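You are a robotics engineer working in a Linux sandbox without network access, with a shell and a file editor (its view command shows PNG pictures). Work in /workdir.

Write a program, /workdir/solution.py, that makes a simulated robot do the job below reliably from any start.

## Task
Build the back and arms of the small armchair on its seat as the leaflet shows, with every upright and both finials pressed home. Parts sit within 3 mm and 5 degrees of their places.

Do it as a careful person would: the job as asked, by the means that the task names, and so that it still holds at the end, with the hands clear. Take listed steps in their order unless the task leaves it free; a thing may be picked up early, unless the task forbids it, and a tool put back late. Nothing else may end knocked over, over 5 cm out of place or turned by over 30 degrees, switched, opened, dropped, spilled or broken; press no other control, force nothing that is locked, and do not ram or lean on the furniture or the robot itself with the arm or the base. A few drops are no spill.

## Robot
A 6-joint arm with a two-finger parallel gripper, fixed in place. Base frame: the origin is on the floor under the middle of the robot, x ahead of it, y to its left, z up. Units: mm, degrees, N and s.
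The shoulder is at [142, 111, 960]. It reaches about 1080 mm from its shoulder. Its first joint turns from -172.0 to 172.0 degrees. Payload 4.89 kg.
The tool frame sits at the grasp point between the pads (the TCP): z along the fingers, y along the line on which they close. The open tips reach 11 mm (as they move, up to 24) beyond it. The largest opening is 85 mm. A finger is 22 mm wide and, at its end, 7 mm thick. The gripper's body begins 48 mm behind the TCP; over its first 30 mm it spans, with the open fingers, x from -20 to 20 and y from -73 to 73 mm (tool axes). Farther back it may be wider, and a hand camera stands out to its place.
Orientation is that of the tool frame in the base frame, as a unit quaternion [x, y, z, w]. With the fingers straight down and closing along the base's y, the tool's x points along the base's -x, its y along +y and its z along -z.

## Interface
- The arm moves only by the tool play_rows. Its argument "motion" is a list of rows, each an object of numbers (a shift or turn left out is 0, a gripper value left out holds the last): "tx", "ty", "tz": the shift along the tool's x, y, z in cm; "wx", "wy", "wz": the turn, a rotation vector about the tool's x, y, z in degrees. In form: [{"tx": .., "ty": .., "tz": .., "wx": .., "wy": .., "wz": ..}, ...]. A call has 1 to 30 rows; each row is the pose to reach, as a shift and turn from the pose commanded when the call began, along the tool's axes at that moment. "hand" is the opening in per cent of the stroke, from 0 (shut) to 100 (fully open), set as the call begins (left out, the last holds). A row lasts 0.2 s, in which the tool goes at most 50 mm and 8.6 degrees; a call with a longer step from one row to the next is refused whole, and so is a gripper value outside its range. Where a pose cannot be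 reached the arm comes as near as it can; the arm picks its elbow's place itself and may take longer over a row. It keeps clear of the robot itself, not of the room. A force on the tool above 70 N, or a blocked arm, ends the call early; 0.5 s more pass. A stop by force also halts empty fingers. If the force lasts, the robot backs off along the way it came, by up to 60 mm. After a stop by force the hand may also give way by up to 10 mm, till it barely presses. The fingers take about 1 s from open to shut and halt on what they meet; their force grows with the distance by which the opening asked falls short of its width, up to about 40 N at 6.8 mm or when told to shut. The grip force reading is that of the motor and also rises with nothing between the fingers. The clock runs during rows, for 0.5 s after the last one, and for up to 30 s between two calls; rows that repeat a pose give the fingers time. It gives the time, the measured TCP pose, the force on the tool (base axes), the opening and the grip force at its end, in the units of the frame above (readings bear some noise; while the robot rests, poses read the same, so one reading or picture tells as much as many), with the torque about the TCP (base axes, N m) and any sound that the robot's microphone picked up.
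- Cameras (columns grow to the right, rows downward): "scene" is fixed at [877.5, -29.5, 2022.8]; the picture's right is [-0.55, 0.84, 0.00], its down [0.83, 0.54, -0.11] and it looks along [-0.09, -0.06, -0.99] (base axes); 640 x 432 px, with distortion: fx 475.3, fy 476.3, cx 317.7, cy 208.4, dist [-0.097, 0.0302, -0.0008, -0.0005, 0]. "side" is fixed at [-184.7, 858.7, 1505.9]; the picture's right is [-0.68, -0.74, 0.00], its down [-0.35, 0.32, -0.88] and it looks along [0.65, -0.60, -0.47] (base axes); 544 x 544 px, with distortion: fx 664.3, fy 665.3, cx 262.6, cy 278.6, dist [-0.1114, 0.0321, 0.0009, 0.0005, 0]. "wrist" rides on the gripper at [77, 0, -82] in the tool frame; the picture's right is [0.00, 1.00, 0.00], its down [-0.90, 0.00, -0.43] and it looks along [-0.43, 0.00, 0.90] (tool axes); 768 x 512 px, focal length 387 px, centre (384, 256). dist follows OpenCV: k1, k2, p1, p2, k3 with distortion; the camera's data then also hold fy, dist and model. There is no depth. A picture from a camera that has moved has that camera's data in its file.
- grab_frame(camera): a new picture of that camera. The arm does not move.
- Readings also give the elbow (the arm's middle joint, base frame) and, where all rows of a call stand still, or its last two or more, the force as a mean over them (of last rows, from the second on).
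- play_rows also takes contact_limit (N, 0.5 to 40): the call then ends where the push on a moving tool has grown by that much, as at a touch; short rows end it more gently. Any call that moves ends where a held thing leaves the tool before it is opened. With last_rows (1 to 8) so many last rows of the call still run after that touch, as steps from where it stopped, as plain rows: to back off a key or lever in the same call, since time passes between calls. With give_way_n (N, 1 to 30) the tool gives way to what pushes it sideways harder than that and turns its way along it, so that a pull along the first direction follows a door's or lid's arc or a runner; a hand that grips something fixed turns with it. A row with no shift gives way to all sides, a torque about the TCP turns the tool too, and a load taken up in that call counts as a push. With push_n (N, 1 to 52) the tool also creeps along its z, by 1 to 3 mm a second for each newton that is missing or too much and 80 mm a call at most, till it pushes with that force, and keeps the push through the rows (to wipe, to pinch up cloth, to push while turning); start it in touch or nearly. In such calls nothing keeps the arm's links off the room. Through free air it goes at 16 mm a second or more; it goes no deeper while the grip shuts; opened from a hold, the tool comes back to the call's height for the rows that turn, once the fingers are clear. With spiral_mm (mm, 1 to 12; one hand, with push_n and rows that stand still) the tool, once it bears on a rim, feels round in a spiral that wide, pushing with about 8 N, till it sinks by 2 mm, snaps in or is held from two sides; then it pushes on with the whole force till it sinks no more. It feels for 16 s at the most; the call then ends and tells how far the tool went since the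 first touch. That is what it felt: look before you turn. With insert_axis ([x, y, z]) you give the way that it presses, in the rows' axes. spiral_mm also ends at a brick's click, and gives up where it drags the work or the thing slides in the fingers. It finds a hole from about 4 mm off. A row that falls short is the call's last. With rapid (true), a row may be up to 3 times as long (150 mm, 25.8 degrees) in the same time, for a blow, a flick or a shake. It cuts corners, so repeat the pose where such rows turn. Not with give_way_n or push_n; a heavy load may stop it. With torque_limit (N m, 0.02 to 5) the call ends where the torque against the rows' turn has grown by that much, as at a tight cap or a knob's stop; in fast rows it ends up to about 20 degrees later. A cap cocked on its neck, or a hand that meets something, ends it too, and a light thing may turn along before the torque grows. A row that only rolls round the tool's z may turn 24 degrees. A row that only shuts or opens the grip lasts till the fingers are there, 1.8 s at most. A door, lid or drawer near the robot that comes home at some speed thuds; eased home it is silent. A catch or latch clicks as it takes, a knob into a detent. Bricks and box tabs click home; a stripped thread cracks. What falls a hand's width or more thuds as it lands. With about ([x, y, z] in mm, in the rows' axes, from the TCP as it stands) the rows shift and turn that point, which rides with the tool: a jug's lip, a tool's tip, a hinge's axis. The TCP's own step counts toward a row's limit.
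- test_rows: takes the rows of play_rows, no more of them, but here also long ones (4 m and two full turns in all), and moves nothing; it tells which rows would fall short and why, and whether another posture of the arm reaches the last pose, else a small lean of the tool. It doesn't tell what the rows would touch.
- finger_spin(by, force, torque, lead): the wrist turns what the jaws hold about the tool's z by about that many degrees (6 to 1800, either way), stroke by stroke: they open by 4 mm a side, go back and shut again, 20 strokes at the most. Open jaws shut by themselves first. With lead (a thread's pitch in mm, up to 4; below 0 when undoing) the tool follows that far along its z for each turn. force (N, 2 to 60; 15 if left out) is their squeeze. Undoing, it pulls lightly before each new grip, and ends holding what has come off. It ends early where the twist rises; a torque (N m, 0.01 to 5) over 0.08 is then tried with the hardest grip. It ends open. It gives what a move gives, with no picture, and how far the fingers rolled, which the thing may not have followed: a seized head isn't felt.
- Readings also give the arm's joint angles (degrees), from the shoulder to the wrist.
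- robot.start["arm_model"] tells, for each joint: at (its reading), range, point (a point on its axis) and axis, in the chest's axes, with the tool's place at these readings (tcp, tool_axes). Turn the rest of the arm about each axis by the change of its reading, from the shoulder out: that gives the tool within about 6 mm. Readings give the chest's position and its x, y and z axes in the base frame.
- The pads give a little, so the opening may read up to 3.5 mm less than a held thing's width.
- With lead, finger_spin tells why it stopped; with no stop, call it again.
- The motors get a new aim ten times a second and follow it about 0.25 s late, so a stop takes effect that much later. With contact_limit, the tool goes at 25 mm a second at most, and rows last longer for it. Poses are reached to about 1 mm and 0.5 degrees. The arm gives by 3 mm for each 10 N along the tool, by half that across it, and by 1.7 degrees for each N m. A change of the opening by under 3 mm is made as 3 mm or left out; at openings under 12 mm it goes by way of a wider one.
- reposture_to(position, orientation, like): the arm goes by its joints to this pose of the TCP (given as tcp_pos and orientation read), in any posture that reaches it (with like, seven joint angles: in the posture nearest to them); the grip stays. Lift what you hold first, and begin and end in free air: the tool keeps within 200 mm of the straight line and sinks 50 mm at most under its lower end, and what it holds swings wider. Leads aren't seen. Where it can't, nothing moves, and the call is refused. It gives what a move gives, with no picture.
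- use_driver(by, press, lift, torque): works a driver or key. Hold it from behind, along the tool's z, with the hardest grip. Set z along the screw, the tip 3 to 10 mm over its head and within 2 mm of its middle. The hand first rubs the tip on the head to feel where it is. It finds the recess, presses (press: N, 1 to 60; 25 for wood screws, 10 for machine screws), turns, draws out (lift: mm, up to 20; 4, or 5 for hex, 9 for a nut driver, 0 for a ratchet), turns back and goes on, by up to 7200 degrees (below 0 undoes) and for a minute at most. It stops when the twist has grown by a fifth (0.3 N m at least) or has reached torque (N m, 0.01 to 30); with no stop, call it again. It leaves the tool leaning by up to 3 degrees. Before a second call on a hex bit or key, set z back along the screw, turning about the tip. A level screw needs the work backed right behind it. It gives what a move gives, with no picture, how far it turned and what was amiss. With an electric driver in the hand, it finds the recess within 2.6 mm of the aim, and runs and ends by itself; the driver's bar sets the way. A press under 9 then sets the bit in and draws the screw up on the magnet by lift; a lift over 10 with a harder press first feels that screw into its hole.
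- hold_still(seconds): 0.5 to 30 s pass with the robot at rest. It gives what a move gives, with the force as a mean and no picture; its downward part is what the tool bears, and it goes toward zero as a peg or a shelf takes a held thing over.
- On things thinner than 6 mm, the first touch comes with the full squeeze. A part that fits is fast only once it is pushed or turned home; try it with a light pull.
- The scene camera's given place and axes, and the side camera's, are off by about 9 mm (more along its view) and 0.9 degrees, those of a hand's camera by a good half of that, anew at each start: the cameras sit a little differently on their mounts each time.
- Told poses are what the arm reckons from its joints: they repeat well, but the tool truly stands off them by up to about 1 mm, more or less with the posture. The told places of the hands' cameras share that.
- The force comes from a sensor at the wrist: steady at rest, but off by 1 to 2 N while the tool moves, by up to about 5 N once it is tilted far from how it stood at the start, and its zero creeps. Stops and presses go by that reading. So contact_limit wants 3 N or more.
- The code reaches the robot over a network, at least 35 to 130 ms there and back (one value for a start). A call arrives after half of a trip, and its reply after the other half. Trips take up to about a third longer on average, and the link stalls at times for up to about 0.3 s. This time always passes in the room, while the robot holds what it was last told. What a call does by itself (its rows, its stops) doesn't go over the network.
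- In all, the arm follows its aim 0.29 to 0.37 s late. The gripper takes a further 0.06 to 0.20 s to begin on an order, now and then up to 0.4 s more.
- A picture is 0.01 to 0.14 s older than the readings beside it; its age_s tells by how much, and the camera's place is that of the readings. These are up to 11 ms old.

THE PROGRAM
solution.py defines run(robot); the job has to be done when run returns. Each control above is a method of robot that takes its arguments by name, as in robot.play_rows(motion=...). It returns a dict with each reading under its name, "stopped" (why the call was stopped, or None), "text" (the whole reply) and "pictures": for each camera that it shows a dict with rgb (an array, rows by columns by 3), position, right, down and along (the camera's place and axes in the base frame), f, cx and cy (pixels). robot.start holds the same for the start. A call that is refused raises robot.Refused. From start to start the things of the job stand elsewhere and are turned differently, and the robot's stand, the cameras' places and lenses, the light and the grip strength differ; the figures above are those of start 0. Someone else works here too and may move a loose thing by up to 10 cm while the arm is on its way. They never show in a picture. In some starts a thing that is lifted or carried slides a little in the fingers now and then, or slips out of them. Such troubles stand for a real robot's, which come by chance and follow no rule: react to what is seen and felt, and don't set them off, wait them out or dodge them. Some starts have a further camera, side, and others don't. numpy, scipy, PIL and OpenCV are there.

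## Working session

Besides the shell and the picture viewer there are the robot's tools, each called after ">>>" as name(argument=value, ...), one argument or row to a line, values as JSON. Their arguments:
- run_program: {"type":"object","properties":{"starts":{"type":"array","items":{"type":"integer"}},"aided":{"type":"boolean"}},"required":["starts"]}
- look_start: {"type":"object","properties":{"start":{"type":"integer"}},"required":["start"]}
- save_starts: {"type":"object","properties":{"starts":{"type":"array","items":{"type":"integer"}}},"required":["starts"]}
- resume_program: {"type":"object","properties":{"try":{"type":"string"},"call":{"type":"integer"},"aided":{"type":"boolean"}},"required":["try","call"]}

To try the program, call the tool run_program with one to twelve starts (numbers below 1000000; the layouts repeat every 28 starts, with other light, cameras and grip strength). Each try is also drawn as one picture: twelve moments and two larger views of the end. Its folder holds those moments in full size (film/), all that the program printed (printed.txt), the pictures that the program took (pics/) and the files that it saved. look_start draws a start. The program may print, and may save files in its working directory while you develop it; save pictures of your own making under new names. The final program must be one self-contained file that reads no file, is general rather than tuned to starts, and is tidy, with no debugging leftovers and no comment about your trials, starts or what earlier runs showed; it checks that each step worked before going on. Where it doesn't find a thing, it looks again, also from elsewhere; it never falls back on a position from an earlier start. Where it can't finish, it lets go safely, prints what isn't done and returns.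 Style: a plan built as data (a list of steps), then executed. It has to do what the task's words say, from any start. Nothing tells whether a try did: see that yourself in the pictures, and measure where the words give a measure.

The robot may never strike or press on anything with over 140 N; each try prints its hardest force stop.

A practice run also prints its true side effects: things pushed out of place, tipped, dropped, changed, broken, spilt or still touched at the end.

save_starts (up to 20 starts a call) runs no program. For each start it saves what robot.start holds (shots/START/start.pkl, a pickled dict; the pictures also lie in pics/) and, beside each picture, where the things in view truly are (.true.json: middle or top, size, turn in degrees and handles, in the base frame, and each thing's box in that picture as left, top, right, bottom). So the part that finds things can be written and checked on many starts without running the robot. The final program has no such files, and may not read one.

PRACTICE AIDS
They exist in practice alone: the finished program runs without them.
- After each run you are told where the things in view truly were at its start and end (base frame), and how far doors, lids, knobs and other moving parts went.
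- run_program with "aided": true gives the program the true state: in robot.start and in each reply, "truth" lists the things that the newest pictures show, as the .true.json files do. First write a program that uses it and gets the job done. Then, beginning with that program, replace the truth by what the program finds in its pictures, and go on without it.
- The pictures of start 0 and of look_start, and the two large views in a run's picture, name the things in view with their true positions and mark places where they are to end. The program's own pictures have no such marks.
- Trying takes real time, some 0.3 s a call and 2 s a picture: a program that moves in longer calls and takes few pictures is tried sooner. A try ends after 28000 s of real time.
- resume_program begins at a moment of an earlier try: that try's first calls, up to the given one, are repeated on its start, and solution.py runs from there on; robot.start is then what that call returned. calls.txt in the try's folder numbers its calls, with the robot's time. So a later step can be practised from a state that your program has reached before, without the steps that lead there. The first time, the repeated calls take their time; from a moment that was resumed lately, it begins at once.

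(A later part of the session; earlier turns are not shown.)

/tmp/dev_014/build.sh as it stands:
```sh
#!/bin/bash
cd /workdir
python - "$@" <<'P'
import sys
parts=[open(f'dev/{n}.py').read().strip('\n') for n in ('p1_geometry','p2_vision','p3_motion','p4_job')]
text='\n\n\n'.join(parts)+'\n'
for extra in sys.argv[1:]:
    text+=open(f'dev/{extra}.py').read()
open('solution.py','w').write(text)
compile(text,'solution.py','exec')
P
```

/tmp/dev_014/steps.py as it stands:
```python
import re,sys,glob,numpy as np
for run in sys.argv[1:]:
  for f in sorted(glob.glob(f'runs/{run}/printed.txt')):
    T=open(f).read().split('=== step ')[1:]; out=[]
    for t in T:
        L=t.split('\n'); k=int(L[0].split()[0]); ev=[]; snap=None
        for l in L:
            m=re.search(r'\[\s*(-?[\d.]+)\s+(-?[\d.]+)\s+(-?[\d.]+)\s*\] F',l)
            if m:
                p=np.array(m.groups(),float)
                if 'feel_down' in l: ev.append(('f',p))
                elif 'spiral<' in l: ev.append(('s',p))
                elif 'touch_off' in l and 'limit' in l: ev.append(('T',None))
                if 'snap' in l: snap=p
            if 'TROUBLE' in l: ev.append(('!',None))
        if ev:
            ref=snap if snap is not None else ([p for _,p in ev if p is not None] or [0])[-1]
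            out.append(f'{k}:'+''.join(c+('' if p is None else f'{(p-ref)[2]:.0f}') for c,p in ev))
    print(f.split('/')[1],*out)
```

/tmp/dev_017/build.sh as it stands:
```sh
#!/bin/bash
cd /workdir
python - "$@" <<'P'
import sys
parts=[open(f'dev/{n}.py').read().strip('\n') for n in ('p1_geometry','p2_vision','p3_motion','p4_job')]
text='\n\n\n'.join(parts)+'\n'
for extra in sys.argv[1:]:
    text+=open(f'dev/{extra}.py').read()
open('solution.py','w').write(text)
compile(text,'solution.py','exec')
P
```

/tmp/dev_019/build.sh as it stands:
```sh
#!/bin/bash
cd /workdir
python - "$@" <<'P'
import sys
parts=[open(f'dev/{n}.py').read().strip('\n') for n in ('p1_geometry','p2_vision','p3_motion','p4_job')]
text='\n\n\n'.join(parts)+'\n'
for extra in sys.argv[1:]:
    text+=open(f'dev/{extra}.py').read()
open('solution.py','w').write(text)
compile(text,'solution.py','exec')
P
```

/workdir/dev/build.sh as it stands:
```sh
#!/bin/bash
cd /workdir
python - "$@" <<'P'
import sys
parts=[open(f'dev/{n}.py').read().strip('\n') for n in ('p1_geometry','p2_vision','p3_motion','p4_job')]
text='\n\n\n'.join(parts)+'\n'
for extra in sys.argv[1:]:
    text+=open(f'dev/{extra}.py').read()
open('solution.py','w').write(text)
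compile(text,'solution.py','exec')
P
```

```bash
cd /workdir; cat dev/p2_vision.py; cat dev/tail.py; cat dev/x_slide.py; cat dev/steps.py; cat dev/resume.sh; cat dev/log.sh
```

```text
# ---------------------------------------------------------------- seeing

TABLE_AREA = (480, -900, 1220, 760)
TABLE_TINT = (-0.16, -0.07)
FINGER_ROW = 288


class View:
    """A picture with its camera; rows from `last_row` on are hidden by the fingers."""

    def __init__(self, picture, last_row=None):
        self.told = np.eye(4)
        axes = np.array([picture["right"], picture["down"], picture["along"]], float).T
        self.told[:3, :3] = Rotation.from_matrix(axes).as_matrix()
        self.told[:3, 3] = picture["position"]
        self.pose = self.told
        self.focus = np.array([picture["f"], picture.get("fy", picture["f"])])
        self.centre = np.array([picture["cx"], picture["cy"]])
        self.distortion = picture.get("dist", np.zeros(5))
        self.rgb = np.asarray(picture["rgb"], np.float32)
        self.size = np.array([self.rgb.shape[1], last_row or self.rgb.shape[0]])

    @property
    def eye(self):
        return self.pose[:3, 3]

    def project(self, points):
        local = (np.asarray(points) - self.eye) @ self.pose[:3, :3]
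        x, y = np.moveaxis(local[..., :2] / np.maximum(local[..., 2:], 1), -1, 0)
        k1, k2, p1, p2, k3 = self.distortion
        r2 = np.minimum(x * x + y * y, 2)
        gain = 1 + r2 * (k1 + r2 * (k2 + r2 * k3))
        bent = np.stack([x * gain + 2 * p1 * x * y + p2 * (r2 + 2 * x * x),
                         y * gain + 2 * p2 * x * y + p1 * (r2 + 2 * y * y)], axis=-1)
        return bent * self.focus + self.centre

    def on_level(self, pixel, z):
        sight = self.pose[:3, :3] @ np.r_[(pixel - self.centre) / self.focus, 1]
        return self.eye + sight * (z - self.eye[2]) / sight[2]

    def shows(self, pixels, border=2):
        return np.all((pixels > border) & (pixels < self.size - border), axis=-1)

    @staticmethod
    def sample(image, pixels):
        return map_coordinates(image, [pixels[..., 1], pixels[..., 0]], order=1, mode="nearest")

    def tints(self):
        """Red over green and red over blue, counted from the table's own colour."""
        red, green, blue = np.moveaxis(cv2.GaussianBlur(self.rgb, (0, 0), 0.6) + 6, -1, 0)
        tints = np.stack([(red - green) / (red + green), (red - blue) / (red + blue)], axis=-1)
        table = tints[tints[..., 0] < -0.09]
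        return np.moveaxis(tints - (np.median(table, axis=0) if len(table) > 5000 else TABLE_TINT), -1, 0)

    def woodness(self):
        """1 on wood, -1 on anything else."""
        over_green, over_blue = self.tints()
        return np.clip(np.minimum((over_green - 0.14) / 0.04, (over_blue - 0.15) / 0.05), -1, 1)

    def greenness(self):
        """1 on the bare table, 0 on anything else."""
        over_green, over_blue = self.tints()
        return 1.0 * ((over_green < 0.055) & (np.abs(over_blue) < 0.1))

    def brightness(self):
        return cv2.GaussianBlur(self.rgb[..., 1:].mean(axis=2), (0, 0), 0.5)


class Chart:
    """A grid over a level plane."""

    def __init__(self, area, cell, z=0.0):
        self.corner, self.cell, self.z = np.array(area[:2], float), cell, z
        x, y = np.meshgrid(np.arange(area[0], area[2], cell), np.arange(area[1], area[3], cell))
        self.points = np.stack([x, y, np.full(x.shape, float(z))], axis=-1)
        self.shape = x.shape

    @classmethod
    def around(cls, point, span, cell, z=0.0):
        half = cell * np.ceil(span / cell)
        return cls((*(point[:2] - half), *(point[:2] + half + cell / 2)), cell, z)

    def shift(self, pose):
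        self.points, self.corner = moved(pose, self.points), self.corner + pose[:2, 3]

    def cells(self, points):
        """The rows and columns under the points."""
        cells = np.round((points[:, 1::-1] - self.corner[::-1]) / self.cell).astype(int)
        return tuple(np.clip(cells, 0, np.array(self.shape) - 1).T)

    def lay_out(self, view, image):
        """The image as it falls on the plane, and 0 where the view doesn't reach."""
        pixels = view.project(self.points)
        return (view.sample(image, pixels) * view.shows(pixels, 0)).astype(np.float32)

    def paint(self, image, points, value):
        hull = cv2.convexHull(np.round((points[:, :2] - self.corner) / self.cell * 16).astype(np.int32))
        cv2.fillConvexPoly(image, hull, float(value), shift=4)

    def shadow(self, pieces, pose, eye):
        """The cells that the pieces hide from the eye."""
        mask = np.zeros(self.shape, np.float32)
        for piece in pieces:
            sight = moved(pose, piece) - eye
            self.paint(mask, eye + sight * np.clip((self.z - eye[2]) / np.minimum(sight[:, 2:], -1), 0, 8), 1)
        return mask

    def grown(self, image, margin):
        size = 2 * int(round(margin / self.cell)) + 1
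        return cv2.dilate(image, cv2.getStructuringElement(cv2.MORPH_ELLIPSE, (size, size)))

    def best_match(self, image, stencils, allowed=1):
        """The (score, x, y, yaw) at which one of the stencils, keyed by yaw, fits best."""
        best = (-np.inf, 0, 0, 0)
        for yaw, stencil in stencils:
            scores = cv2.filter2D(image, -1, stencil, borderType=cv2.BORDER_CONSTANT) * allowed
            cell = np.unravel_index(np.argmax(scores), scores.shape)
            best = max(best, (float(scores[cell]), *self.points[cell][:2], float(yaw)))
        return best


def match_shape(chart, wood, pieces, yaws, eye, anchor=None, within=np.inf):
    """Finds pieces on a chart of woodness, as they would look at the anchor or right under the eye.

    Returns the share of them that fits, and their pose.
    """
    anchor = eye if anchor is None else anchor
    base = frame(*anchor[:2], chart.z)
    reach = max(norm(piece[:, :2], axis=1).max() for piece in pieces)
    height = max(piece[:, 2].max() for piece in pieces)
    slant = (norm(anchor[:2] - eye[:2]) + reach) * height / max(eye[2] - chart.z - height, 100)
    patch = Chart.around(anchor, reach + slant + 25, chart.cell, chart.z)

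    def inside(yaw):
        return patch.shadow(pieces, base @ frame(yaw=yaw), eye)

    def stencil(yaw):
        mask = inside(yaw)
        return mask - 0.5 * (patch.grown(mask, 16) - patch.grown(mask, 4))

    allowed = norm(chart.points[..., :2] - anchor[:2], axis=-1) < within
    score, x, y, yaw = chart.best_match(wood, ((yaw, stencil(yaw)) for yaw in yaws), allowed)
    return score / np.abs(stencil(yaw)).sum(), frame(x, y, chart.z, yaw)


def match_holes(view, near, z):
    """The seat's pose to a few mm, by the pattern of its dark holes."""
    chart = Chart.around(near, 330, 2.0, z + SEAT.height)
    light = chart.lay_out(view, view.brightness())
    ground = cv2.medianBlur(np.clip(light, 0, 255).astype(np.uint8), 15).astype(np.float32)
    on_wood = cv2.medianBlur((chart.lay_out(view, view.woodness()) > 0).astype(np.uint8), 15)
    dark = cv2.GaussianBlur(np.clip(1 - light / (ground + 1), 0, 0.6) * on_wood, (0, 0), 1.2)
    patch = Chart.around(np.zeros(2), 215, chart.cell)

    def stencil(yaw):
        mask = np.zeros(patch.shape, np.float32)
        for x, y, _ in moved(frame(yaw=yaw), SEAT_HOLES):
            patch.paint(mask, arc(x, y, 2), 1)
        return mask / mask.sum()

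    score, x, y, yaw = chart.best_match(dark, ((yaw, stencil(yaw)) for yaw in range(-180, 180, 2)))
    return frame(x, y, z, yaw) if score > 0.25 else None


def hole_centre(view, light, guess, radius, reach):
    """The pixel at the middle of a seat hole's mouth, or None where it doesn't show clearly near the guess."""
    patch = Chart.around(guess, reach + radius, 0.5, guess[2])
    if not view.shows(view.project(guess), 6):
        return None
    values = view.sample(light, view.project(patch.points))
    ground = np.percentile(values, 65)
    if values.min() > 0.6 * ground:
        return None
    blurred = cv2.GaussianBlur(np.minimum(values, 0.8 * ground), (0, 0), 5)
    blurred[norm(patch.points - guess, axis=-1) > reach] = ground
    centre = patch.points[np.unravel_index(blurred.argmin(), blurred.shape)].copy()
    spokes = at_height(arc(0, 0, 1, count=48), 0)
    radii = np.arange(radius + 4, radius - 3, -0.1)
    for _ in range(4):
        pixels = view.project(centre + spokes[:, None] * radii[:, None])
        values = view.sample(light, pixels)
        fall = -gaussian_filter1d(values, 2.5, axis=1, order=1)
        past_rim = np.cumsum(values < 0.66 * np.median(values[:, :8], axis=1).clip(0.8 * ground)[:, None], axis=1) > 0
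        steepest = np.argmax(past_rim[:, :-1] & (np.diff(fall, axis=1) <= 0), axis=1)
        rim = (centre + spokes * radii[steepest, None])[(steepest > 3) & view.shows(pixels[:, 20], 0), :2]
        if len(rim) < 28:
            return None
        circle = least_squares(lambda c: np.r_[norm(rim - c[:2], axis=1) - c[2], c[2] - radius], [*centre[:2], radius],
                               loss="soft_l1", f_scale=0.15)
        centre[:2] = circle.x[:2]
    clear = np.median(np.abs(circle.fun)) < 0.3 and abs(circle.x[2] - radius) < 0.7
    return view.project(centre) if clear else None


def calibrate(views, seat):
    """Fits the wrist camera's true mounting and the seat's pose to the holes in all views."""
    holes = at_height(SEAT_HOLES[:, :2], SEAT.height - CHAMFER)
    sightings = []
    for view in views:
        light = view.brightness()
        for hole, radius in zip(holes, SEAT_HOLES[:, 2]):
            pixel = hole_centre(view, light, moved(seat, hole), radius, 9)
            if pixel is not None:
                sightings.append((view, hole, pixel))
    if len(sightings) < 4 * len(views):
        raise Trouble("the seat's holes don't show clearly")

    def misfit(x):
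        pose = seat @ frame(*x[6:])
        for view in views:
            view.pose = view.told @ nudge(x[:6])
        errors = [view.project(moved(pose, hole)) - pixel for view, hole, pixel in sightings]
        return np.r_[np.ravel(errors), x[:3] / 10, x[3:6], (pose[2, 3] - TABLE_HEIGHT) / 2]

    fit = least_squares(misfit, np.zeros(10), loss="soft_l1", f_scale=0.5)
    return nudge(fit.x[:6]), seat @ frame(*fit.x[6:]), np.median(np.abs(misfit(fit.x)))


def find_edges(view, pixels, normals, span, on_green):
    """How far along each normal the clearest edge lies, and whether there is one."""
    steps = np.arange(-span - 2, span + 2.01, 0.25)
    lines = pixels[:, None] + normals[:, None] * steps[:, None]
    colours = np.stack([view.sample(view.rgb[..., c], lines) for c in range(3)], axis=-1)
    slopes = 4 * gaussian_filter1d(colours, 3, axis=1, order=1)
    strength = slopes[..., 1] - slopes[..., 0] if on_green else norm(slopes, axis=-1) / 2
    peaks = (strength >= np.roll(strength, 1, axis=1)) & (strength > np.roll(strength, -1, axis=1))
    peaks &= np.abs(steps) <= span
    best = np.argmax(peaks * np.sqrt(np.maximum(strength, 0)) * np.exp(-0.5 * (steps / span) ** 2), axis=1)
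    rows = np.arange(len(best))
    before, peak, after = (strength[rows, np.clip(best + k, 0, len(steps) - 1)] for k in (-1, 0, 1))
    offsets = steps[best] + 0.125 * (after - before) / np.maximum(2 * peak - before - after, 1e-6)
    return offsets, peaks[rows, best] & (peak > 1.5)


def fit_contour(view, shape, pose, spread, span, on_green=False, about=np.eye(4), above=-np.inf):
    """Refines a pose by the shape's contour; returns it and the share of the contour that fits.

    spread: the expected error of each shift and turn of the frame `about`; span: the search in pixels;
    above: the height in the shape's frame below which it is hidden.
    """
    x = np.zeros(7)  # the last unknown is how far blur pushes all edges outward

    def posed(x):
        return pose @ about @ nudge(x[:6] * spread) @ inverse(about)

    for search in (span, span, max(span / 2, 2), max(span / 4, 2), 2):
        eye = moved(inverse(posed(x)), view.eye)
        points, outward = shape.silhouette(eye)
        pixels, along, away = (view.project(moved(posed(x), points + 0.1 * step))
                               for step in (0, unit(np.cross(outward, points - eye)), outward))
        normals = unit(along - pixels)[:, ::-1] * [1, -1]
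        normals *= np.sign(np.sum(normals * (away - pixels), axis=1))[:, None]
        offsets, clear = find_edges(view, pixels, normals, search, on_green)
        shown = view.shows(pixels, 4) & (points[:, 2] > above)
        points, normals, edges = (a[shown & clear] for a in (points, normals, pixels + normals * offsets[:, None]))

        def misfit(x):
            return np.sum((view.project(moved(posed(x), points)) - edges) * normals, axis=1) + 0.5 * x[6]

        for _ in range(5):
            errors = misfit(x)
            slopes = np.stack([(misfit(x + 1e-3 * axis) - errors) / 1e-3 for axis in np.eye(7)], axis=1)
            weighted = slopes.T / (1 + (errors / (search / 4)) ** 2) / search
            x = x - np.linalg.solve(weighted @ slopes + np.eye(7), weighted @ errors + x)
    return posed(x), np.sum(np.abs(misfit(x)) < 1.2) / max(shown.sum(), 20)


def post_top(view, place, guesses):
    """The share of a post's top that fits, sought at some offsets from its place, and that top's middle."""
    foot = place - BACK_POST.height * UP
    fits = [fit_contour(view, BACK_POST, frame(*foot + guess), [2, 2, 0, 0, 0, 0], 10, above=BACK_POST.height - 12)
            for guess in guesses]
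    pose, share = max(fits, key=lambda fit: fit[1])
    return share, moved(pose, BACK_POST.height * UP)


def table_top(view):
    """A chart of the table's area, and the cells of it that the table covers."""
    chart = Chart(TABLE_AREA, 4.0, TABLE_HEIGHT)
    green = (chart.lay_out(view, view.greenness()) > 0.5).astype(np.uint8)
    _, labels, stats, _ = cv2.connectedComponentsWithStats(cv2.morphologyEx(green, cv2.MORPH_OPEN, np.ones((7, 7))))
    areas = stats[:, cv2.CC_STAT_AREA]
    if len(areas) < 2:
        raise Trouble("the table isn't to be seen")
    top = np.zeros(chart.shape, np.float32)
    chart.paint(top, chart.points[(labels > 0) & (areas[labels] > areas[1:].max() / 5)], 1)
    return chart, top


class Survey:
    """Where a picture shows wood on the table."""

    def __init__(self, view, chart, top):
        self.view, self.chart = view, chart
        wood = chart.lay_out(view, view.woodness())
        self.wood = np.where(chart.grown(top, 30) > 0, wood, -1)
        self.paper = top * np.where((chart.lay_out(view, view.greenness()) > 0.5) | (wood > 0), -1, 1).astype(np.float32)

    def discount(self, thing):
        """Leaves a known thing out of later searches."""
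        known = self.chart.grown(self.chart.shadow(thing.pieces(), thing.place, self.view.eye), 6) > 0
        self.wood[known] = np.minimum(self.wood[known], 0)

    def find(self, thing):
        """The pose of the best match and the share of it that fits."""
        image = self.paper if thing.shape is LEAFLET else self.wood
        own, laden = ([moved(thing.rest, piece) for piece in pieces] for pieces in (thing.shape.pieces, thing.pieces()))
        _, pose = match_shape(self.chart, image, own, range(0, 360, 6), self.view.eye)
        yaws = coordinates(pose)[3] + np.add.outer([0, 180], np.arange(-12, 13, 2)).ravel()
        share, pose = match_shape(self.chart, image, laden, yaws, self.view.eye, pose[:3, 3], 200)
        return pose @ thing.rest, share


# ================================================================ development only
import pickle as _pk, time as _tm, traceback as _tb, inspect as _ins
np.set_printoptions(suppress=True, linewidth=220, precision=1)
_LOG, _S = [], {"truth": None, "n": 0, "calls": 0, "pics": 0, "time": 0}


def _say(*a):
    print(f"[{_S['calls']}]", *a)


def _callers():
    import sys
    f, out = sys._getframe(2), []
    while f and len(out) < 9:
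        if not f.f_code.co_name.startswith("<"):
            out.append(f.f_code.co_name)
        f = f.f_back
    return out


class _Spy:
    def __init__(self, robot):
        self.r, self.start = robot, robot.start
        self.Refused = robot.Refused

    def __getattr__(self, name):
        def call(**k):
            out = getattr(self.r, name)(**k)
            _S["calls"] += 1
            _S["time"] = out.get("time", _S["time"])
            if out.get("truth") is not None:
                _S["truth"] = out["truth"]
            if name == "play_rows":
                opts = {a: round(b, 1) if isinstance(b, float) else b for a, b in k.items() if a not in ("motion", "insert_axis")}
                who = _callers()
                held = _S["shop"].hand.load if "shop" in _S else []
                slid, _S["gap"] = held and abs(out["finger_gap"] - _S.get("gap", 0)) > 0.45, out["finger_gap"]
                if slid or set(who) & {"shift", "set_gap"} or out["stopped"] or out.get("heard") or "reach" in out["text"]:
                    _say("  ", "<".join(who[1:4]), opts or "", np.array(out["tcp_pos"]), "F", np.array(out.get("mean force", out["contact_force"])), "M%.2f" % norm(out["moment"][:2]), "gap", out["finger_gap"], out["finger_force"],
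                         (out["stopped"] or "").replace("the force on the tool changed by as much as was asked; the commanded pose now lies on the row's line, as far along as the tool got", "touch"), out.get("heard", ""), out["text"][:250] if "reach" in out["text"] or "spiral" in who else "")
            return out
        return call


def _things():
    t = _S["truth"]
    return t["things"] if isinstance(t, dict) else t or []


def _true(name, near):
    t = [x for x in _things() if name in x["name"]]
    if not t:
        return ""
    x = min(t, key=lambda x: norm(np.array(x["centre"]) - near))
    return f"true-fit {np.array(x['centre']) - near} yaw {x.get('yaw')} tilt {x.get('tilt')}"


_fit = fit_contour
_pending = []


def _mid(shape):
    return np.r_[(shape.points.max(0) + shape.points.min(0))[:2] / 2, shape.height / 2]


def _record(who, view, shape, pose, out, share):
    _say(f"fit#{len(_LOG)}", who, shape.name, "moved", difference(pose, out), f"share {share:.2f} yaw {coordinates(out)[3]:.1f}", _true(shape.name, moved(out, _mid(shape))))
    _LOG.append(dict(who=who, shape=shape.name, pose=pose, out=out, share=share, told=view.told, cam=view.pose, f=view.focus, c=view.centre, size=view.size, truth=_S["truth"],
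                     tool=_S["shop"].hand.place, jpg=cv2.imencode(".jpg", view.rgb.astype(np.uint8)[..., ::-1], [1, 95])[1]))


def fit_contour(view, shape, pose, *a, **k):
    out, share = _fit(view, shape, pose, *a, **k)
    who = _callers()[0]
    if who in ("locate", "see_in_hand", "fit", "post_top"):
        _pending.append((view, shape, out, share))
    else:
        _record(who, view, shape, pose, out, share)
    return out, share


def _wrap(cls, name, thing_of):
    inner = getattr(cls, name)

    def outer(self, *a, **k):
        thing = thing_of(self, *a)
        before = thing.place
        _pending.clear()
        try:
            return inner(self, *a, **k)
        finally:
            own = [p for p in _pending if p[1] is thing.shape]
            if own:
                own = [p for p in own if p[0] is own[-1][0]]
                view, shape, out, share = min(own, key=lambda p: (round(norm(p[2] - thing.place), 1) > 0, -p[3]))
                _record(name + " " + " ".join(f"{p[3]:.2f}" for p in own[:2]), view, shape, before, out, share)
    setattr(cls, name, outer)


_wrap(Bench, "locate", lambda s, t, *a: t)
_wrap(Workshop, "see_in_hand", lambda s, *a: s.held)
_joint = Workshop.see_joint


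def _joint2(self, *a):
    out = _joint(self, *a)
    _say("joint", out[:2])
    return out


Workshop.see_joint = _joint2
_feel = Workshop.feel_down


def _feel2(self, *a):
    out = _feel(self, *a)
    _say(f"left {out:.1f}")
    return out


Workshop.feel_down = _feel2
_ptop = post_top


def post_top(view, place, guesses):
    _pending.clear()
    out = _ptop(view, place, guesses)
    _, shape, pose, share = max(_pending, key=lambda p: p[3])
    _record("post_top", view, shape, frame(*place - BACK_POST.height * UP), pose, share)
    return out


_lev = Workshop.level_out


def _lev2(self, points):
    out = _lev(self, points)
    _say(f"level {out - self.table - (ARM_LEVEL if self.held.shape is CHAIR_ARM else RAIL_LEVEL):.1f}")
    return out


Workshop.level_out = _lev2
_cal = calibrate


def calibrate(views, seat):
    m, s, e = _cal(views, seat)
    _say("calibrated", difference(np.eye(4), m).round(2).tolist(), coordinates(s).round(2).tolist(), round(e, 2))
    return m, s, e


_find = Survey.find


def _find2(self, thing, *a, **k):
    pose, share = _find(self, thing, *a, **k)
    _say("find", thing.shape.name, coordinates(pose), f"{share:.2f}", _true(thing.shape.name, moved(pose, _mid(thing.shape))))
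    return pose, share


Survey.find = _find2
_init = Workshop.__init__


def _init2(self, robot):
    _init(self, robot)
    _S["shop"] = self


Workshop.__init__ = _init2
_tinit = Trouble.__init__


def _tinit2(self, *a):
    _tinit(self, *a)
    _say("TROUBLE", *a, "in", "<".join(_callers()[:4]))


Trouble.__init__ = _tinit2
_run = run
_SHAPES = {s.name: s for s in (LONG_SPINDLE, BACK_POST, SHORT_SPINDLE, ARM_STUMP, FINIAL, CHAIR_ARM, CREST_RAIL, TALL_RACK, SHORT_RACK, SEAT, LEAFLET)}
_STATES = {}


def _dump(t):
    return (t.shape.name, t.pose.tolist(), [_dump(x) for x in t.load])


def _undump(d, carrier=None):
    t = Thing(_SHAPES[d[0]], np.eye(4))
    t.put(np.array(d[1]), carrier)
    for x in d[2]:
        _undump(x, t)
    return t


def _state(s):
    chart, top = s.table_top
    return dict(call=_S["calls"], mount=s.mount.tolist(), table=float(s.table), err=s.scene_error.tolist(), chair=_dump(s.chair), racks=[_dump(r) for r in s.racks],
                leaflet=_dump(s.leaflet), loose=[_dump(b) for b in s.loose], hull=cv2.convexHull(chart.points[top > 0][:, :2].astype(np.float32))[:, 0].tolist())


def _restore(s, d):
    _S["calls"] = d["call"]
    s.mount, s.table, s.scene_error = np.array(d["mount"]), d["table"], np.array(d["err"])
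    s.chair, s.leaflet = _undump(d["chair"]), _undump(d["leaflet"])
    s.racks, s.loose = [_undump(x) for x in d["racks"]], [_undump(x) for x in d["loose"]]
    chart = Chart(TABLE_AREA, 4.0, TABLE_HEIGHT)
    s.table_top = chart, np.zeros(chart.shape, np.float32)
    chart.paint(s.table_top[1], np.array(d["hull"]), 1)


_carry = Workshop.carry_out
_FROM, _UNTIL, _STATE = 0, 99, None


def _carry2(self, step):
    k = PLAN.index(step)
    if k < _FROM or k > _UNTIL:
        return
    if k == _FROM and _STATE:
        _restore(self, _STATE)
    if k:
        _STATES[k] = _state(self)
    _say(f"=== step {k} {step.name} t={_S['time']:.0f}")
    return _carry(self, step)


Workshop.carry_out = _carry2


def run(robot):
    t = _tm.time()
    try:
        _run(_Spy(robot))
    except Exception:
        print(_tb.format_exc())
    _pk.dump(_LOG, open("log.pkl", "wb"))
    _pk.dump(_STATES, open("states.pkl", "wb"))
    print(("." + " " * 700 + "\n") * 3, end="")
    print("calls", _S["calls"], "real", round(_tm.time() - t), "cpu", round(_tm.process_time()))

_SLIDES = [0, 3, 6, 12, 22, 0, 12, 0, 8, 0, 15]
_UNTIL = 12
_take0 = Workshop.take


def _take1(self, part, grip, pose):
    n = _SLIDES.pop(0) if _SLIDES and part.carrier else 0
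    if not n:
        return _take0(self, part, grip, pose)
    _take0(self, part, Grip(raised(grip.pose, n), grip.hinge, grip.width), pose)
    _say("INJECTED", n)
    part.pose = part.pose @ frame(z=n)
    self.grip = grip


Workshop.take = _take1
"""steps.py GLOB : one line per step"""
import sys,glob,re
for d in sorted(glob.glob(f'runs/{sys.argv[1]}'),key=lambda d:(d[:8],int(d.split('start')[1]))):
    out=[]; snap=0
    for l in open(d+'/printed.txt'):
        if m:=re.search(r'=== step (\d+)',l): out.append(f'|{m[1]}:')
        elif m:=re.search(r'\] left (\S+)',l): out.append(f'{float(m[1]):.0f}')
        elif m:=re.search(r'\] level (\S+)',l): out.append(f'L{float(m[1]):.0f}')
        elif m:=re.search(r'post_top back post moved \[ *(\S+) +(\S+).*share (\S+)',l): out.append(f'({m[1]},{m[2]}'+('' if float(m[3])>0.85 else ' s'+m[3])+')')
        elif 'TROUBLE' in l: out.append('<'+l.split()[0]+' '+l.split('TROUBLE the')[-1].split(' in ')[0].strip()[:50]+'>')
        elif 'shift<touch_off' in l: out.append('TO')
        elif 'set_gap<tamp' in l: out.append('T')
        elif 'shift<put_down' in l: out.append('PUT')
        elif 'set_gap<drag' in l: out.append('DRAG')
        elif re.search(r'\]\s+glide.* gap',l): out.append('!'+l.split()[0]+'gap'+l.split('gap ')[1].split()[0])
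        elif l.startswith(('Stopped','Traceback','The arm')): out.append(l[:60])
        if re.search(r'gap .* snap',l): out.append('*')
    s=' '.join(out).replace(': ',':').replace(' *','*').replace(' |','|')
    print(d[5:],re.sub(r'\|(\d+):[3-5]\*(?=\||$)','.',s))
#!/bin/bash
# resume.sh RUN STEP [UNTIL] [extras]
cd /workdir
python - $1 $2 ${3:-99} <<'Q'
import sys,glob,pickle
f=glob.glob(f'runs/{sys.argv[1]}/states.pkl')[0]; k=int(sys.argv[2]); d=pickle.load(open(f,'rb'))[k]
open('dev/res.py','w').write(f'\n_FROM, _UNTIL, _STATE = {k}, {sys.argv[3]}, {d!r}\n'); print(f, 'call', d['call'])
Q
shift; shift; shift
dev/build.sh tail res "$@"
#!/bin/bash
# log.sh RUN FROMCALL TOCALL
awk -v a=$2 -v b=$3 'match($0,/^\[[0-9]+\]/){n=substr($0,2,RLENGTH-2)+0; if(n>=a&&n<=b) print}' /workdir/runs/$1/printed.txt | sed -E "s/contact_limit/lim/; s/stopped in row/row/; s/see_in_hand [0-9. ]*/inhand /; s/  +/ /g; s/\[ /[/g; s/ \]/]/g; s/<(press_in|thread|carry_out)//; s/[{}']//g" | cut -c1-${4:-170}
```

```bash
cd /workdir; dev/build.sh tail; rm -rf /tmp/dev_023b; cp -r dev /tmp/dev_023b; wc solution.py
```

```text
 1843  9663 81371 solution.py
```

>>> run_program(
  starts=[31,33,49],
  aided=true,
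)

```text
start 31: the program ran to its end; ended at 1980 s after 848 calls; force stops 0; side effects: none; picture: runs/024_start31/film.png
truly, at the start (base frame, mm): chair arm middle [762.0, -448.0, 749.0], turned -101.0 degrees; chair arm middle [726.0, -608.0, 749.0], turned -71.0 degrees; curved crest rail middle [739.0, 421.0, 761.0], turned -29.0 degrees; back post middle [814.0, 276.0, 883.0], turned -79.0 degrees; back post middle [825.0, 222.0, 883.0], turned -79.0 degrees; long spindle middle [759.0, 266.0, 863.0], turned -79.0 degrees; long spindle middle [770.0, 211.0, 863.0], turned -79.0 degrees; long spindle middle [704.0, 255.0, 863.0], turned -79.0 degrees; long spindle middle [715.0, 200.0, 863.0], turned -79.0 degrees; long spindle middle [655.0, 216.0, 863.0], turned -79.0 degrees; arm stump middle [820.0, -261.0, 814.0], turned -76.0 degrees; arm stump middle [834.0, -315.0, 814.0], turned -76.0 degrees; short spindle middle [766.0, -275.0, 814.0], turned -76.0 degrees; short spindle middle [779.0, -329.0, 814.0], turned -76.0 degrees; ball finial middle [712.0, -288.0, 791.0], turned -76.0 degrees; ball finial middle [725.0, -342.0, 791.0], turned -76.0 degrees
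truly, at the end (base frame, mm): chair arm middle [657.0, -170.0, 876.0], turned -90.0 degrees; chair arm middle [658.0, 70.0, 876.0], turned -90.0 degrees; curved crest rail middle [754.0, -50.0, 983.0], turned -90.0 degrees; back post middle [748.0, 70.0, 882.0], turned -136.0 degrees; back post middle [746.0, -170.0, 882.0], turned -104.0 degrees; long spindle middle [763.0, 25.0, 861.0], turned -158.0 degrees; long spindle middle [762.0, -127.0, 861.0], turned -36.0 degrees; long spindle middle [771.0, -13.0, 861.0], turned -157.0 degrees; long spindle middle [770.0, -89.0, 862.0], turned -28.0 degrees; long spindle middle [773.0, -51.0, 861.0], turned -108.0 degrees; arm stump middle [580.0, -169.0, 812.0], turned -98.0 degrees; arm stump middle [582.0, 71.0, 812.0], turned -117.0 degrees; short spindle middle [663.0, -170.0, 812.0], turned -76.0 degrees; short spindle middle [665.0, 70.0, 812.0], turned -43.0 degrees; ball finial middle [746.0, -171.0, 1020.0], turned -57.0 degrees; ball finial middle [748.0, 69.0, 1020.0], turned -55.0 degrees
  shift<press<tamp  [ 747.8   73.7 1058.4] F [ 1.3 -0.8 20.3] M0.09 gap 0.0 31.4  snap 
[845]    shift<relax<press  [ 748.6   73.3 1058.8] F [ 1.8 -1.2  7.8] M0.13 gap 0.0 31.6   
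[846]    shift<relax<press  [ 748.2   73.5 1058.9] F [-0.2  0.3  1.6] M0.07 gap 0.0 31.3   
[847]    shift<tamp<press_in  [ 747.9   73.6 1103.4] F [-0.6  0.4  0.4] M0.11 gap 0.0 31.5   
.                                                                                                                                                                                                                                                                                                                                                                                                                                                                                                                                                                                                                                                                                                                            
.                                                                                                                                                                                                                                                                                                                                                                                                                                                                                                                                                                                                                                                                                                                            
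.                                                                                                                                                                                                                                                                                                                                                                                                                                                                                                                                                                                                                                                                                                                            
calls 848 real 1928 cpu 102

start 33: the program ran to its end; ended at 1605 s after 735 calls; force stops 0; side effects: none; picture: runs/024_start33/film.png
truly, at the start (base frame, mm): chair arm middle [724.0, -345.0, 749.0], turned -92.0 degrees; chair arm middle [728.0, -467.0, 749.0], turned -95.0 degrees; curved crest rail middle [693.0, 484.0, 761.0], turned -169.0 degrees; back post middle [801.0, 364.0, 883.0], turned -95.0 degrees; back post middle [797.0, 308.0, 883.0], turned -95.0 degrees; long spindle middle [746.0, 368.0, 863.0], turned -95.0 degrees; long spindle middle [741.0, 312.0, 863.0], turned -95.0 degrees; long spindle middle [690.0, 373.0, 863.0], turned -95.0 degrees; long spindle middle [685.0, 317.0, 863.0], turned -95.0 degrees; long spindle middle [632.0, 350.0, 863.0], turned -95.0 degrees; arm stump middle [853.0, -197.0, 814.0], turned -90.0 degrees; arm stump middle [853.0, -253.0, 814.0], turned -90.0 degrees; short spindle middle [797.0, -197.0, 814.0], turned -90.0 degrees; short spindle middle [797.0, -253.0, 814.0], turned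 -90.0 degrees; ball finial middle [741.0, -196.0, 791.0], turned -90.0 degrees; ball finial middle [741.0, -252.0, 791.0], turned -90.0 degrees
truly, at the end (base frame, mm): chair arm middle [709.0, -69.0, 876.0], turned -90.0 degrees; chair arm middle [709.0, 171.0, 876.0], turned -90.0 degrees; curved crest rail middle [806.0, 51.0, 983.0], turned -90.0 degrees; back post middle [798.0, 170.0, 882.0], turned -153.0 degrees; back post middle [799.0, -69.0, 882.0], turned -79.0 degrees; long spindle middle [814.0, 127.0, 861.0], turned -174.0 degrees; long spindle middle [814.0, -25.0, 861.0], turned -52.0 degrees; long spindle middle [822.0, 89.0, 861.0], turned -125.0 degrees; long spindle middle [822.0, 13.0, 861.0], turned -56.0 degrees; long spindle middle [824.0, 51.0, 861.0], turned -123.0 degrees; arm stump middle [633.0, -70.0, 812.0], turned -82.0 degrees; arm stump middle [632.0, 170.0, 812.0], turned -90.0 degrees; short spindle middle [716.0, -70.0, 812.0], turned -81.0 degrees; short spindle middle [715.0, 170.0, 812.0], turned -57.0 degrees; ball finial middle [799.0, -70.0, 1020.0], turned -104.0 degrees; ball finial middle [798.0, 170.0, 1020.0], turned -98.0 degrees
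press  [ 791.6  174.3 1031.3] F [ 5.4 -0.1  6.2] M0.11 gap 26.4 40.5   
[731]    shift<relax<press  [ 792.2  174.2 1031.6] F [ 3.2 -2.5  2.9] M0.09 gap 26.4 41.2   
[732]    shift<relax<press  [ 792.2  174.1 1031.6] F [ 1.2 -0.1  0.9] M0.09 gap 26.4 40.8   
[733]    set_gap<let_go<press_in {'hand': 45.9} [ 792.2  174.1 1031.6] F [0.8 0.2 0.4] M0.11 gap 39.1 0.1   
.                                                                                                                                                                                                                                                                                                                                                                                                                                                                                                                                                                                                                                                                                                                            
.                                                                                                                                                                                                                                                                                                                                                                                                                                                                                                                                                                                                                                                                                                                            
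.                                                                                                                                                                                                                                                                                                                                                                                                                                                                                                                                                                                                                                                                                                                            
calls 735 real 1629 cpu 67

start 49: the program ran to its end; ended at 1851 s after 801 calls; force stops 0; side effects: none; picture: runs/024_start49/film.png
truly, at the start (base frame, mm): chair arm middle [777.0, -458.0, 749.0], turned -90.0 degrees; chair arm middle [884.0, -642.0, 749.0], turned 89.0 degrees; curved crest rail middle [888.0, 337.0, 761.0], turned -149.0 degrees; back post middle [951.0, 191.0, 883.0], turned -91.0 degrees; back post middle [950.0, 135.0, 883.0], turned -91.0 degrees; long spindle middle [895.0, 192.0, 863.0], turned -91.0 degrees; long spindle middle [894.0, 136.0, 863.0], turned -91.0 degrees; long spindle middle [839.0, 193.0, 863.0], turned -91.0 degrees; long spindle middle [838.0, 137.0, 863.0], turned -91.0 degrees; long spindle middle [783.0, 166.0, 863.0], turned -91.0 degrees; arm stump middle [873.0, -319.0, 814.0], turned -84.0 degrees; arm stump middle [879.0, -374.0, 814.0], turned -84.0 degrees; short spindle middle [817.0, -324.0, 814.0], turned -84.0 degrees; short spindle middle [823.0, -380.0, 814.0], turned -84.0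 degrees; ball finial middle [762.0, -330.0, 791.0], turned -84.0 degrees; ball finial middle [768.0, -386.0, 791.0], turned -84.0 degrees
truly, at the end (base frame, mm): chair arm middle [808.0, -220.0, 876.0], turned -90.0 degrees; chair arm middle [807.0, 21.0, 876.0], turned -90.0 degrees; curved crest rail middle [904.0, -99.0, 983.0], turned -90.0 degrees; back post middle [897.0, 21.0, 882.0], turned -132.0 degrees; back post middle [897.0, -219.0, 882.0], turned -114.0 degrees; long spindle middle [912.0, -23.0, 861.0], turned -171.0 degrees; long spindle middle [912.0, -175.0, 861.0], turned -58.0 degrees; long spindle middle [920.0, -61.0, 861.0], turned -159.0 degrees; long spindle middle [920.0, -137.0, 861.0], turned -95.0 degrees; long spindle middle [923.0, -99.0, 861.0], turned -111.0 degrees; arm stump middle [731.0, -220.0, 813.0], turned -96.0 degrees; arm stump middle [731.0, 21.0, 812.0], turned -103.0 degrees; short spindle middle [814.0, -220.0, 812.0], turned -77.0 degrees; short spindle middle [814.0, 21.0, 812.0], turned -56.0 degrees; ball finial middle [897.0, -219.0, 1020.0], turned -93.0 degrees; ball finial middle [897.0, 21.0, 1020.0], turned -74.0 degrees
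 889.6   22.8 1031.6] F [ 4.   0.4 13.9] M0.52 gap 26.8 35.1  snap 
[796]    shift<relax<press  [ 889.8   23.  1031.7] F [-1.1  0.4  4. ] M0.44 gap 26.8 34.7   
[797]    shift<relax<press  [ 889.8   23.  1031.7] F [-1.2  0.3  1.2] M0.49 gap 26.8 34.5   
[798]    set_gap<let_go<press_in {'hand': 45.9} [ 889.5   22.7 1030.5] F [-1.7  0.1 -0.7] M0.28 gap 38.8 0.1   
.                                                                                                                                                                                                                                                                                                                                                                                                                                                                                                                                                                                                                                                                                                                            
.                                                                                                                                                                                                                                                                                                                                                                                                                                                                                                                                                                                                                                                                                                                            
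.                                                                                                                                                                                                                                                                                                                                                                                                                                                                                                                                                                                                                                                                                                                            
calls 801 real 1739 cpu 114
```

```bash
cd /workdir; python dev/steps.py '024_*'
```

```text
024_start31 |0:|1:|2:![57]gap13.9 13 4*|3:10*|4:![139]gap14.5 5*|5:10*|6:![226]gap13.9 11*|7:![269]gap22.8 <[269] [269] TROUBLE it has slid> TO TO TO TO <[309] back post doesn't go into its place> PUT PUT TO 14 4*|8:11*|9:14 12*|10:13 4*.|12:14 4*|13:(-2.5,-0.6) L139 L95 L51 L5|14:(-0.6,-1.4) L139 L93 L49 L5|15:(-0.7,1.1) (-1.,1.3) L45 L1|16:(-2.7,-0.1) -0*|17:(-1.,-0.3) 8 1 T*
024_start33 |0:|1:.|3:11*|4:13 4*|5:13 4*|6:12*|7:![248]gap24.9 ![253]gap24.4 ![257]gap24.9 ![258]gap24.4 ![261]gap24.9 ![262]gap24.4 ![263]gap24.9 12*|8:![293]gap24.9 13 4*|9:14 4*|10:14 14 10*..|13:(-1.4,-0.4) L139 L94 L49 L5|14:(-1.9,1.7) L142 L98 L53 L8 L4|15:(-0.8,0.1) (0.6,1.1) L45 L1|16:(-1.7,2.7) 0 T*|17:(-1.2,1.9) -0*
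024_start49 |0:|1:PUT PUT PUT PUT..|4:TO 11*|5:12*|6:13 3*|7:12*|8:13 4*|9:13 4*..|12:13 4*|13:(0.4,1.) L140 L95 L50 L6 L1|14:(-1.4,0.6) L141 L96 L52 L7 L0|15:(-0.6,0.1) (0.3,-0.1) L44 L4|16:(-1.5,1.1) 0*|17:(-2.7,0.6) -0*
```

View /workdir/runs/024_start31/film.png

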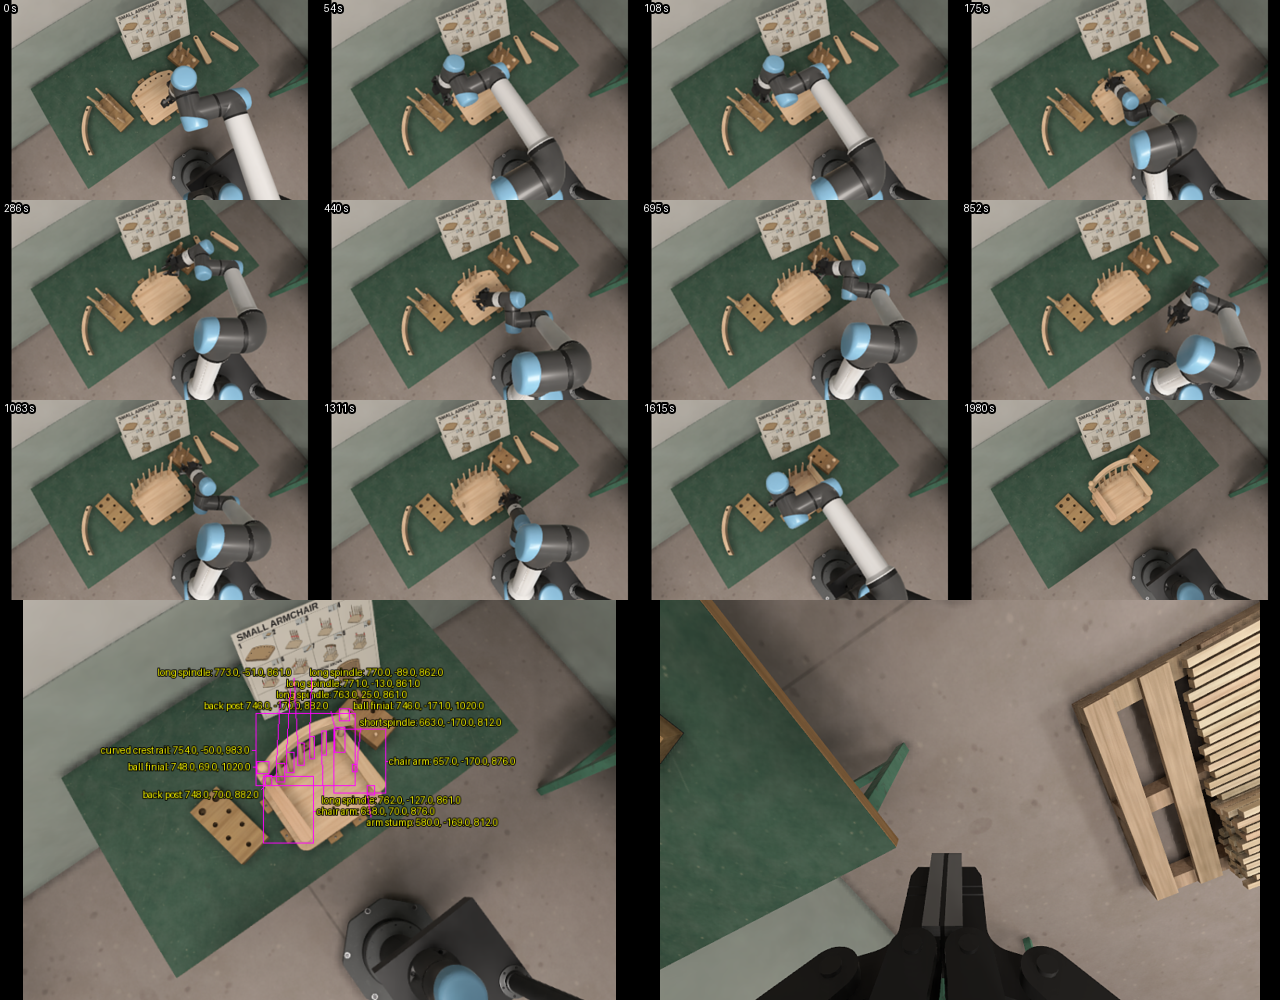

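```bash
cd /workdir; dev/log.sh 024_start31 255 400 190
```

```text
[255] shift<lift<take lim: 6 [817.9 217.6 860.8] F [-0.8 -1.4 -0.5] M0.21 gap 24.5 42.3 
[256] fit#27 inhand back post moved [-0.5 -0. -0. 0. 0.3 0.] share 0.94 yaw 26.0 true-fit [0.6 -0.3 -0.9] yaw -79.0 tilt 0
[269] glide<carry<enter lim: 8 [633. -47.1 859.9] F [-0.5 -0.5 0.1] M0.13 gap 22.8 41.9 
[269] TROUBLE it has slid in carry<enter<carry_out
[270] set_gap<carry<enter hand: 0.0 [633. -47.1 859.9] F [-0.2 -0.4 0.1] M0.12 gap 22.8 41.8 
[271] shift<lift<carry lim: 6 [633. -46.9 904.8] F [-0.6 -1.2 -0.4] M0.17 gap 22.8 41.8 
[272] fit#28 inhand back post moved [-2.4 -0.4 -2.7 -0.1 1.4 -0.] share 0.97 yaw 32.3 true-fit [-3.6 -1.7 2.2] yaw -74.0 tilt 1
[281] fit#29 inhand back post moved [-1.5 -0.1 0. -0.1 0.8 -0.] share 0.99 yaw 36.3 true-fit [-3.1 -2. 2.2] yaw -71.0 tilt 0
[284] shift<touch_off<enter lim: 4 [726.9 -184.9 859.9] F [-0.2 -1.4 1.] M0.18 gap 22.8 41.9 row 19: touch 
[285] shift<enter [727. -185. 889.5] F [-0.8 -1.4 -0.7] M0.26 gap 22.8 41.6 
[288] fit#30 inhand back post moved [-0.1 -0. -2.8 -0. -0. -0.] share 0.99 yaw 36.0 true-fit [-3.2 -1.6 2.7] yaw -71.0 tilt 0
[292] shift<touch_off<enter lim: 4 [728.1 -184.7 859.7] F [0.3 -1.3 1.2] M0.20 gap 22.8 41.5 row 19: touch 
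[293] shift<enter [728.2 -184.4 889.8] F [-0.5 -1. -0.7] M0.16 gap 22.8 41.7 
[296] fit#31 inhand back post moved [-0.8 -0.3 -2.7 -0. 0.5 0.] share 0.99 yaw 36.0 true-fit [-2.8 -1.4 2.2] yaw -71.0 tilt 0
[300] shift<touch_off<enter lim: 4 [727.5 -185.1 859.8] F [-0.2 -1. 0.6] M0.17 gap 22.8 42.4 row 19: touch 
[301] shift<enter [727.6 -185. 889.8] F [-0.3 -1.1 -1.1] M0.24 gap 22.8 41.6 
[305] fit#32 inhand back post moved [-0.6 0.2 -2.6 0. 0.3 -0.] share 0.97 yaw 36.4 true-fit [-3. -1.1 2.] yaw -70.0 tilt 0
[309] shift<touch_off<enter lim: 4 [728.4 -184.8 859.9] F [-0.5 -1.4 1.] M0.19 gap 22.8 41.8 row 19: touch 
[309] TROUBLE the back post doesnt go into its place in enter<carry_out<_carry2
[310] set_gap<free_hand hand: 0.0 [728.5 -184.8 859.9] F [-0.7 -1.4 0.7] M0.16 gap 22.8 41.7 
[311] fit#33 inhand back post moved [-5.4 0.3 0.2 0.1 3.2 -0.] share 0.92 yaw 36.4 true-fit [-4.7 -3. -0.6] yaw -70.0 tilt 0
[312] shift<lift<set_back lim: 6 [727.8 -185.1 899.8] F [-0.4 -1.2 -0.7] M0.18 gap 22.8 41.8 
[319] shift<put_down<set_back lim: 5 [544.6 -325.8 766.3] F [0.1 -0.7 1.1] M0.04 gap 22.8 41.9 
[320] shift<put_down<set_back lim: 5 [544.5 -326. 764.7] F [0.2 -0.8 2.] M0.04 gap 22.8 41.7 row 4: touch 
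[321] set_gap<let_go<put_down hand: 44.7 [544.5 -326. 764.7] F [0.3 -0.9 1.6] M0.01 gap 38.1 0.1 
[325] find tall rack [740. 228. 740. 12. -0. 0.] 0.96 
[325] find short rack [775.9 -312.1 740. 14. -0. 0.] 0.96 
[325] find chair arm [852.2 -478.7 740. -12. -0. 0.] 0.88 true-fit [-3. 12.2 0.] yaw -101.0 tilt 0
[325] find chair arm [813.7 -596.1 740. 18. -0. 0.] 0.91 true-fit [-3. 15.7 0.] yaw -71.0 tilt 0
[325] find crest rail [738.5 413.3 740. 62. -0. 0.] 0.82 true-fit [-3.3 0.6 0.] yaw -29.0 tilt 0
[325] find back post [513.2 -242.4 753.7 112. -89.2 -180.] 0.86 true-fit [-2. 10. 0.1] yaw -157.0 tilt 91
[327] fit#34 locate 0.99 0.27 back post moved [-0. -1.7 -10.1 -1.3 0. -0.] share 0.99 yaw 113.3 true-fit [0.6 0.1 -0.1] yaw -157.0 tilt 91
[328] set_gap<take<fetch hand: 43.5 [484. -380.4 984.9] F [-0.8 -0.6 0.3] M0.11 gap 38.1 0.0 
[331] fit#35 confirm back post moved [0. 0.6 -0.1 -0. -0. -0.] share 0.94 yaw 113.3 true-fit [0.1 -0.2 -0.1] yaw -157.0 tilt 91
[333] set_gap<take<fetch hand: 0.0 [535.1 -296.6 766.6] F [0.2 -1.6 1.] M0.12 gap 24.5 41.8 
[334] shift<lift<take lim: 6 [535.5 -296.4 811.7] F [0.1 -1.2 0.] M0.16 gap 24.5 41.9 
[335] fit#36 inhand back post moved [1.5 -0.6 0. -0.2 -1.2 -0.] share 1.00 yaw -64.3 true-fit [0.4 -0.1 -1.4] yaw -156.0 tilt 91
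[361] fit#37 inhand back post moved [0.2 0.6 3.2 0.1 -0.1 0.] share 1.00 yaw 0.9 true-fit [1.9 0.4 -0.] yaw -103.0 tilt 1
[364] shift<touch_off<enter lim: 4 [716.5 -170.8 827.] F [-1.4 -0.8 1.] M0.13 gap 24.5 41.8 row 17: touch 
[365] shift<enter [716.3 -170.6 856.8] F [-1.5 -0.6 -1.] M0.17 gap 24.5 42.0 
[367] fit#38 inhand back post moved [-1.5 -0.2 0. -0.1 1.1 -0.] share 0.98 yaw 0.9 true-fit [1.2 0.3 -0.5] yaw -103.0 tilt 1
[367] joint [-0.8 -0.4]
[370] shift<feel_down<_feel2 lim: 5 [733.7 -170.5 824.4] F [-0.9 -0.6 0.] M0.12 gap 24.5 42.4 row 11: touch 
[370] left 13.6
[371] shift<feel_down<_feel2 lim: 9 [733.4 -170.3 821.9] F [-1.9 -0.1 4.6] M0.12 gap 24.5 41.7 
[372] shift<feel_down<_feel2 lim: 9 [733.2 -170.4 814.9] F [-1.2 0. 1.1] M0.10 gap 24.5 41.9 row 9: touch 
[372] left 4.2
[373] shift<press [733.2 -170.5 815.] F [-1.8 0.3 4.8] M0.16 gap 24.5 41.8 
[374] shift<press [733. -170.6 814.9] F [-2.7 1.1 10.9] M0.18 gap 24.5 42.0 
[375] shift<press [733.1 -170.5 814.5] F [-2.7 1.1 14.3] M0.24 gap 24.5 41.6 
[376] shift<press [733.5 -170.5 810.9] F [-1.7 1.1 11.6] M0.18 gap 24.5 42.4 snap 
[377] shift<relax<press [733.9 -170.3 811.] F [-2.1 -1.9 2.9] M0.10 gap 24.5 41.5 
[378] set_gap<let_go hand: 43.5 [733.7 -169.9 809.7] F [-1.2 -0.5 0.5] M0.12 gap 36.7 0.0 
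[379] === step 8 press in back post t=943
[385] fit#39 locate 0.95 0.95 tall rack moved [-2. 4.1 0.2 0. 0. -0.4] share 0.95 yaw 11.6 
[386] set_gap<take<fetch hand: 44.7 [737.9 147.4 989.5] F [-0.3 -0.6 0.6] M0.03 gap 36.7 0.0 
[388] fit#40 confirm back post moved [0.7 0.1 0. 0. 0. -0.] share 0.91 yaw 20.1 true-fit [-0.5 -0.3 -0.7] yaw -79.0 tilt 0
[392] set_gap<take<fetch hand: 0.0 [807.1 273.2 816.2] F [-1. -0.8 0.5] M0.15 gap 24.8 42.0 
[393] shift<lift<take lim: 6 [806.7 273.3 860.7] F [-0.7 -0.9 -0.9] M0.19 gap 24.8 41.8 
[394] fit#41 inhand back post moved [-0.7 -0.5 0. -0.1 0.4 0.] share 0.94 yaw 20.3 true-fit [0.2 0.6 -0.2] yaw -79.0 tilt 0
```

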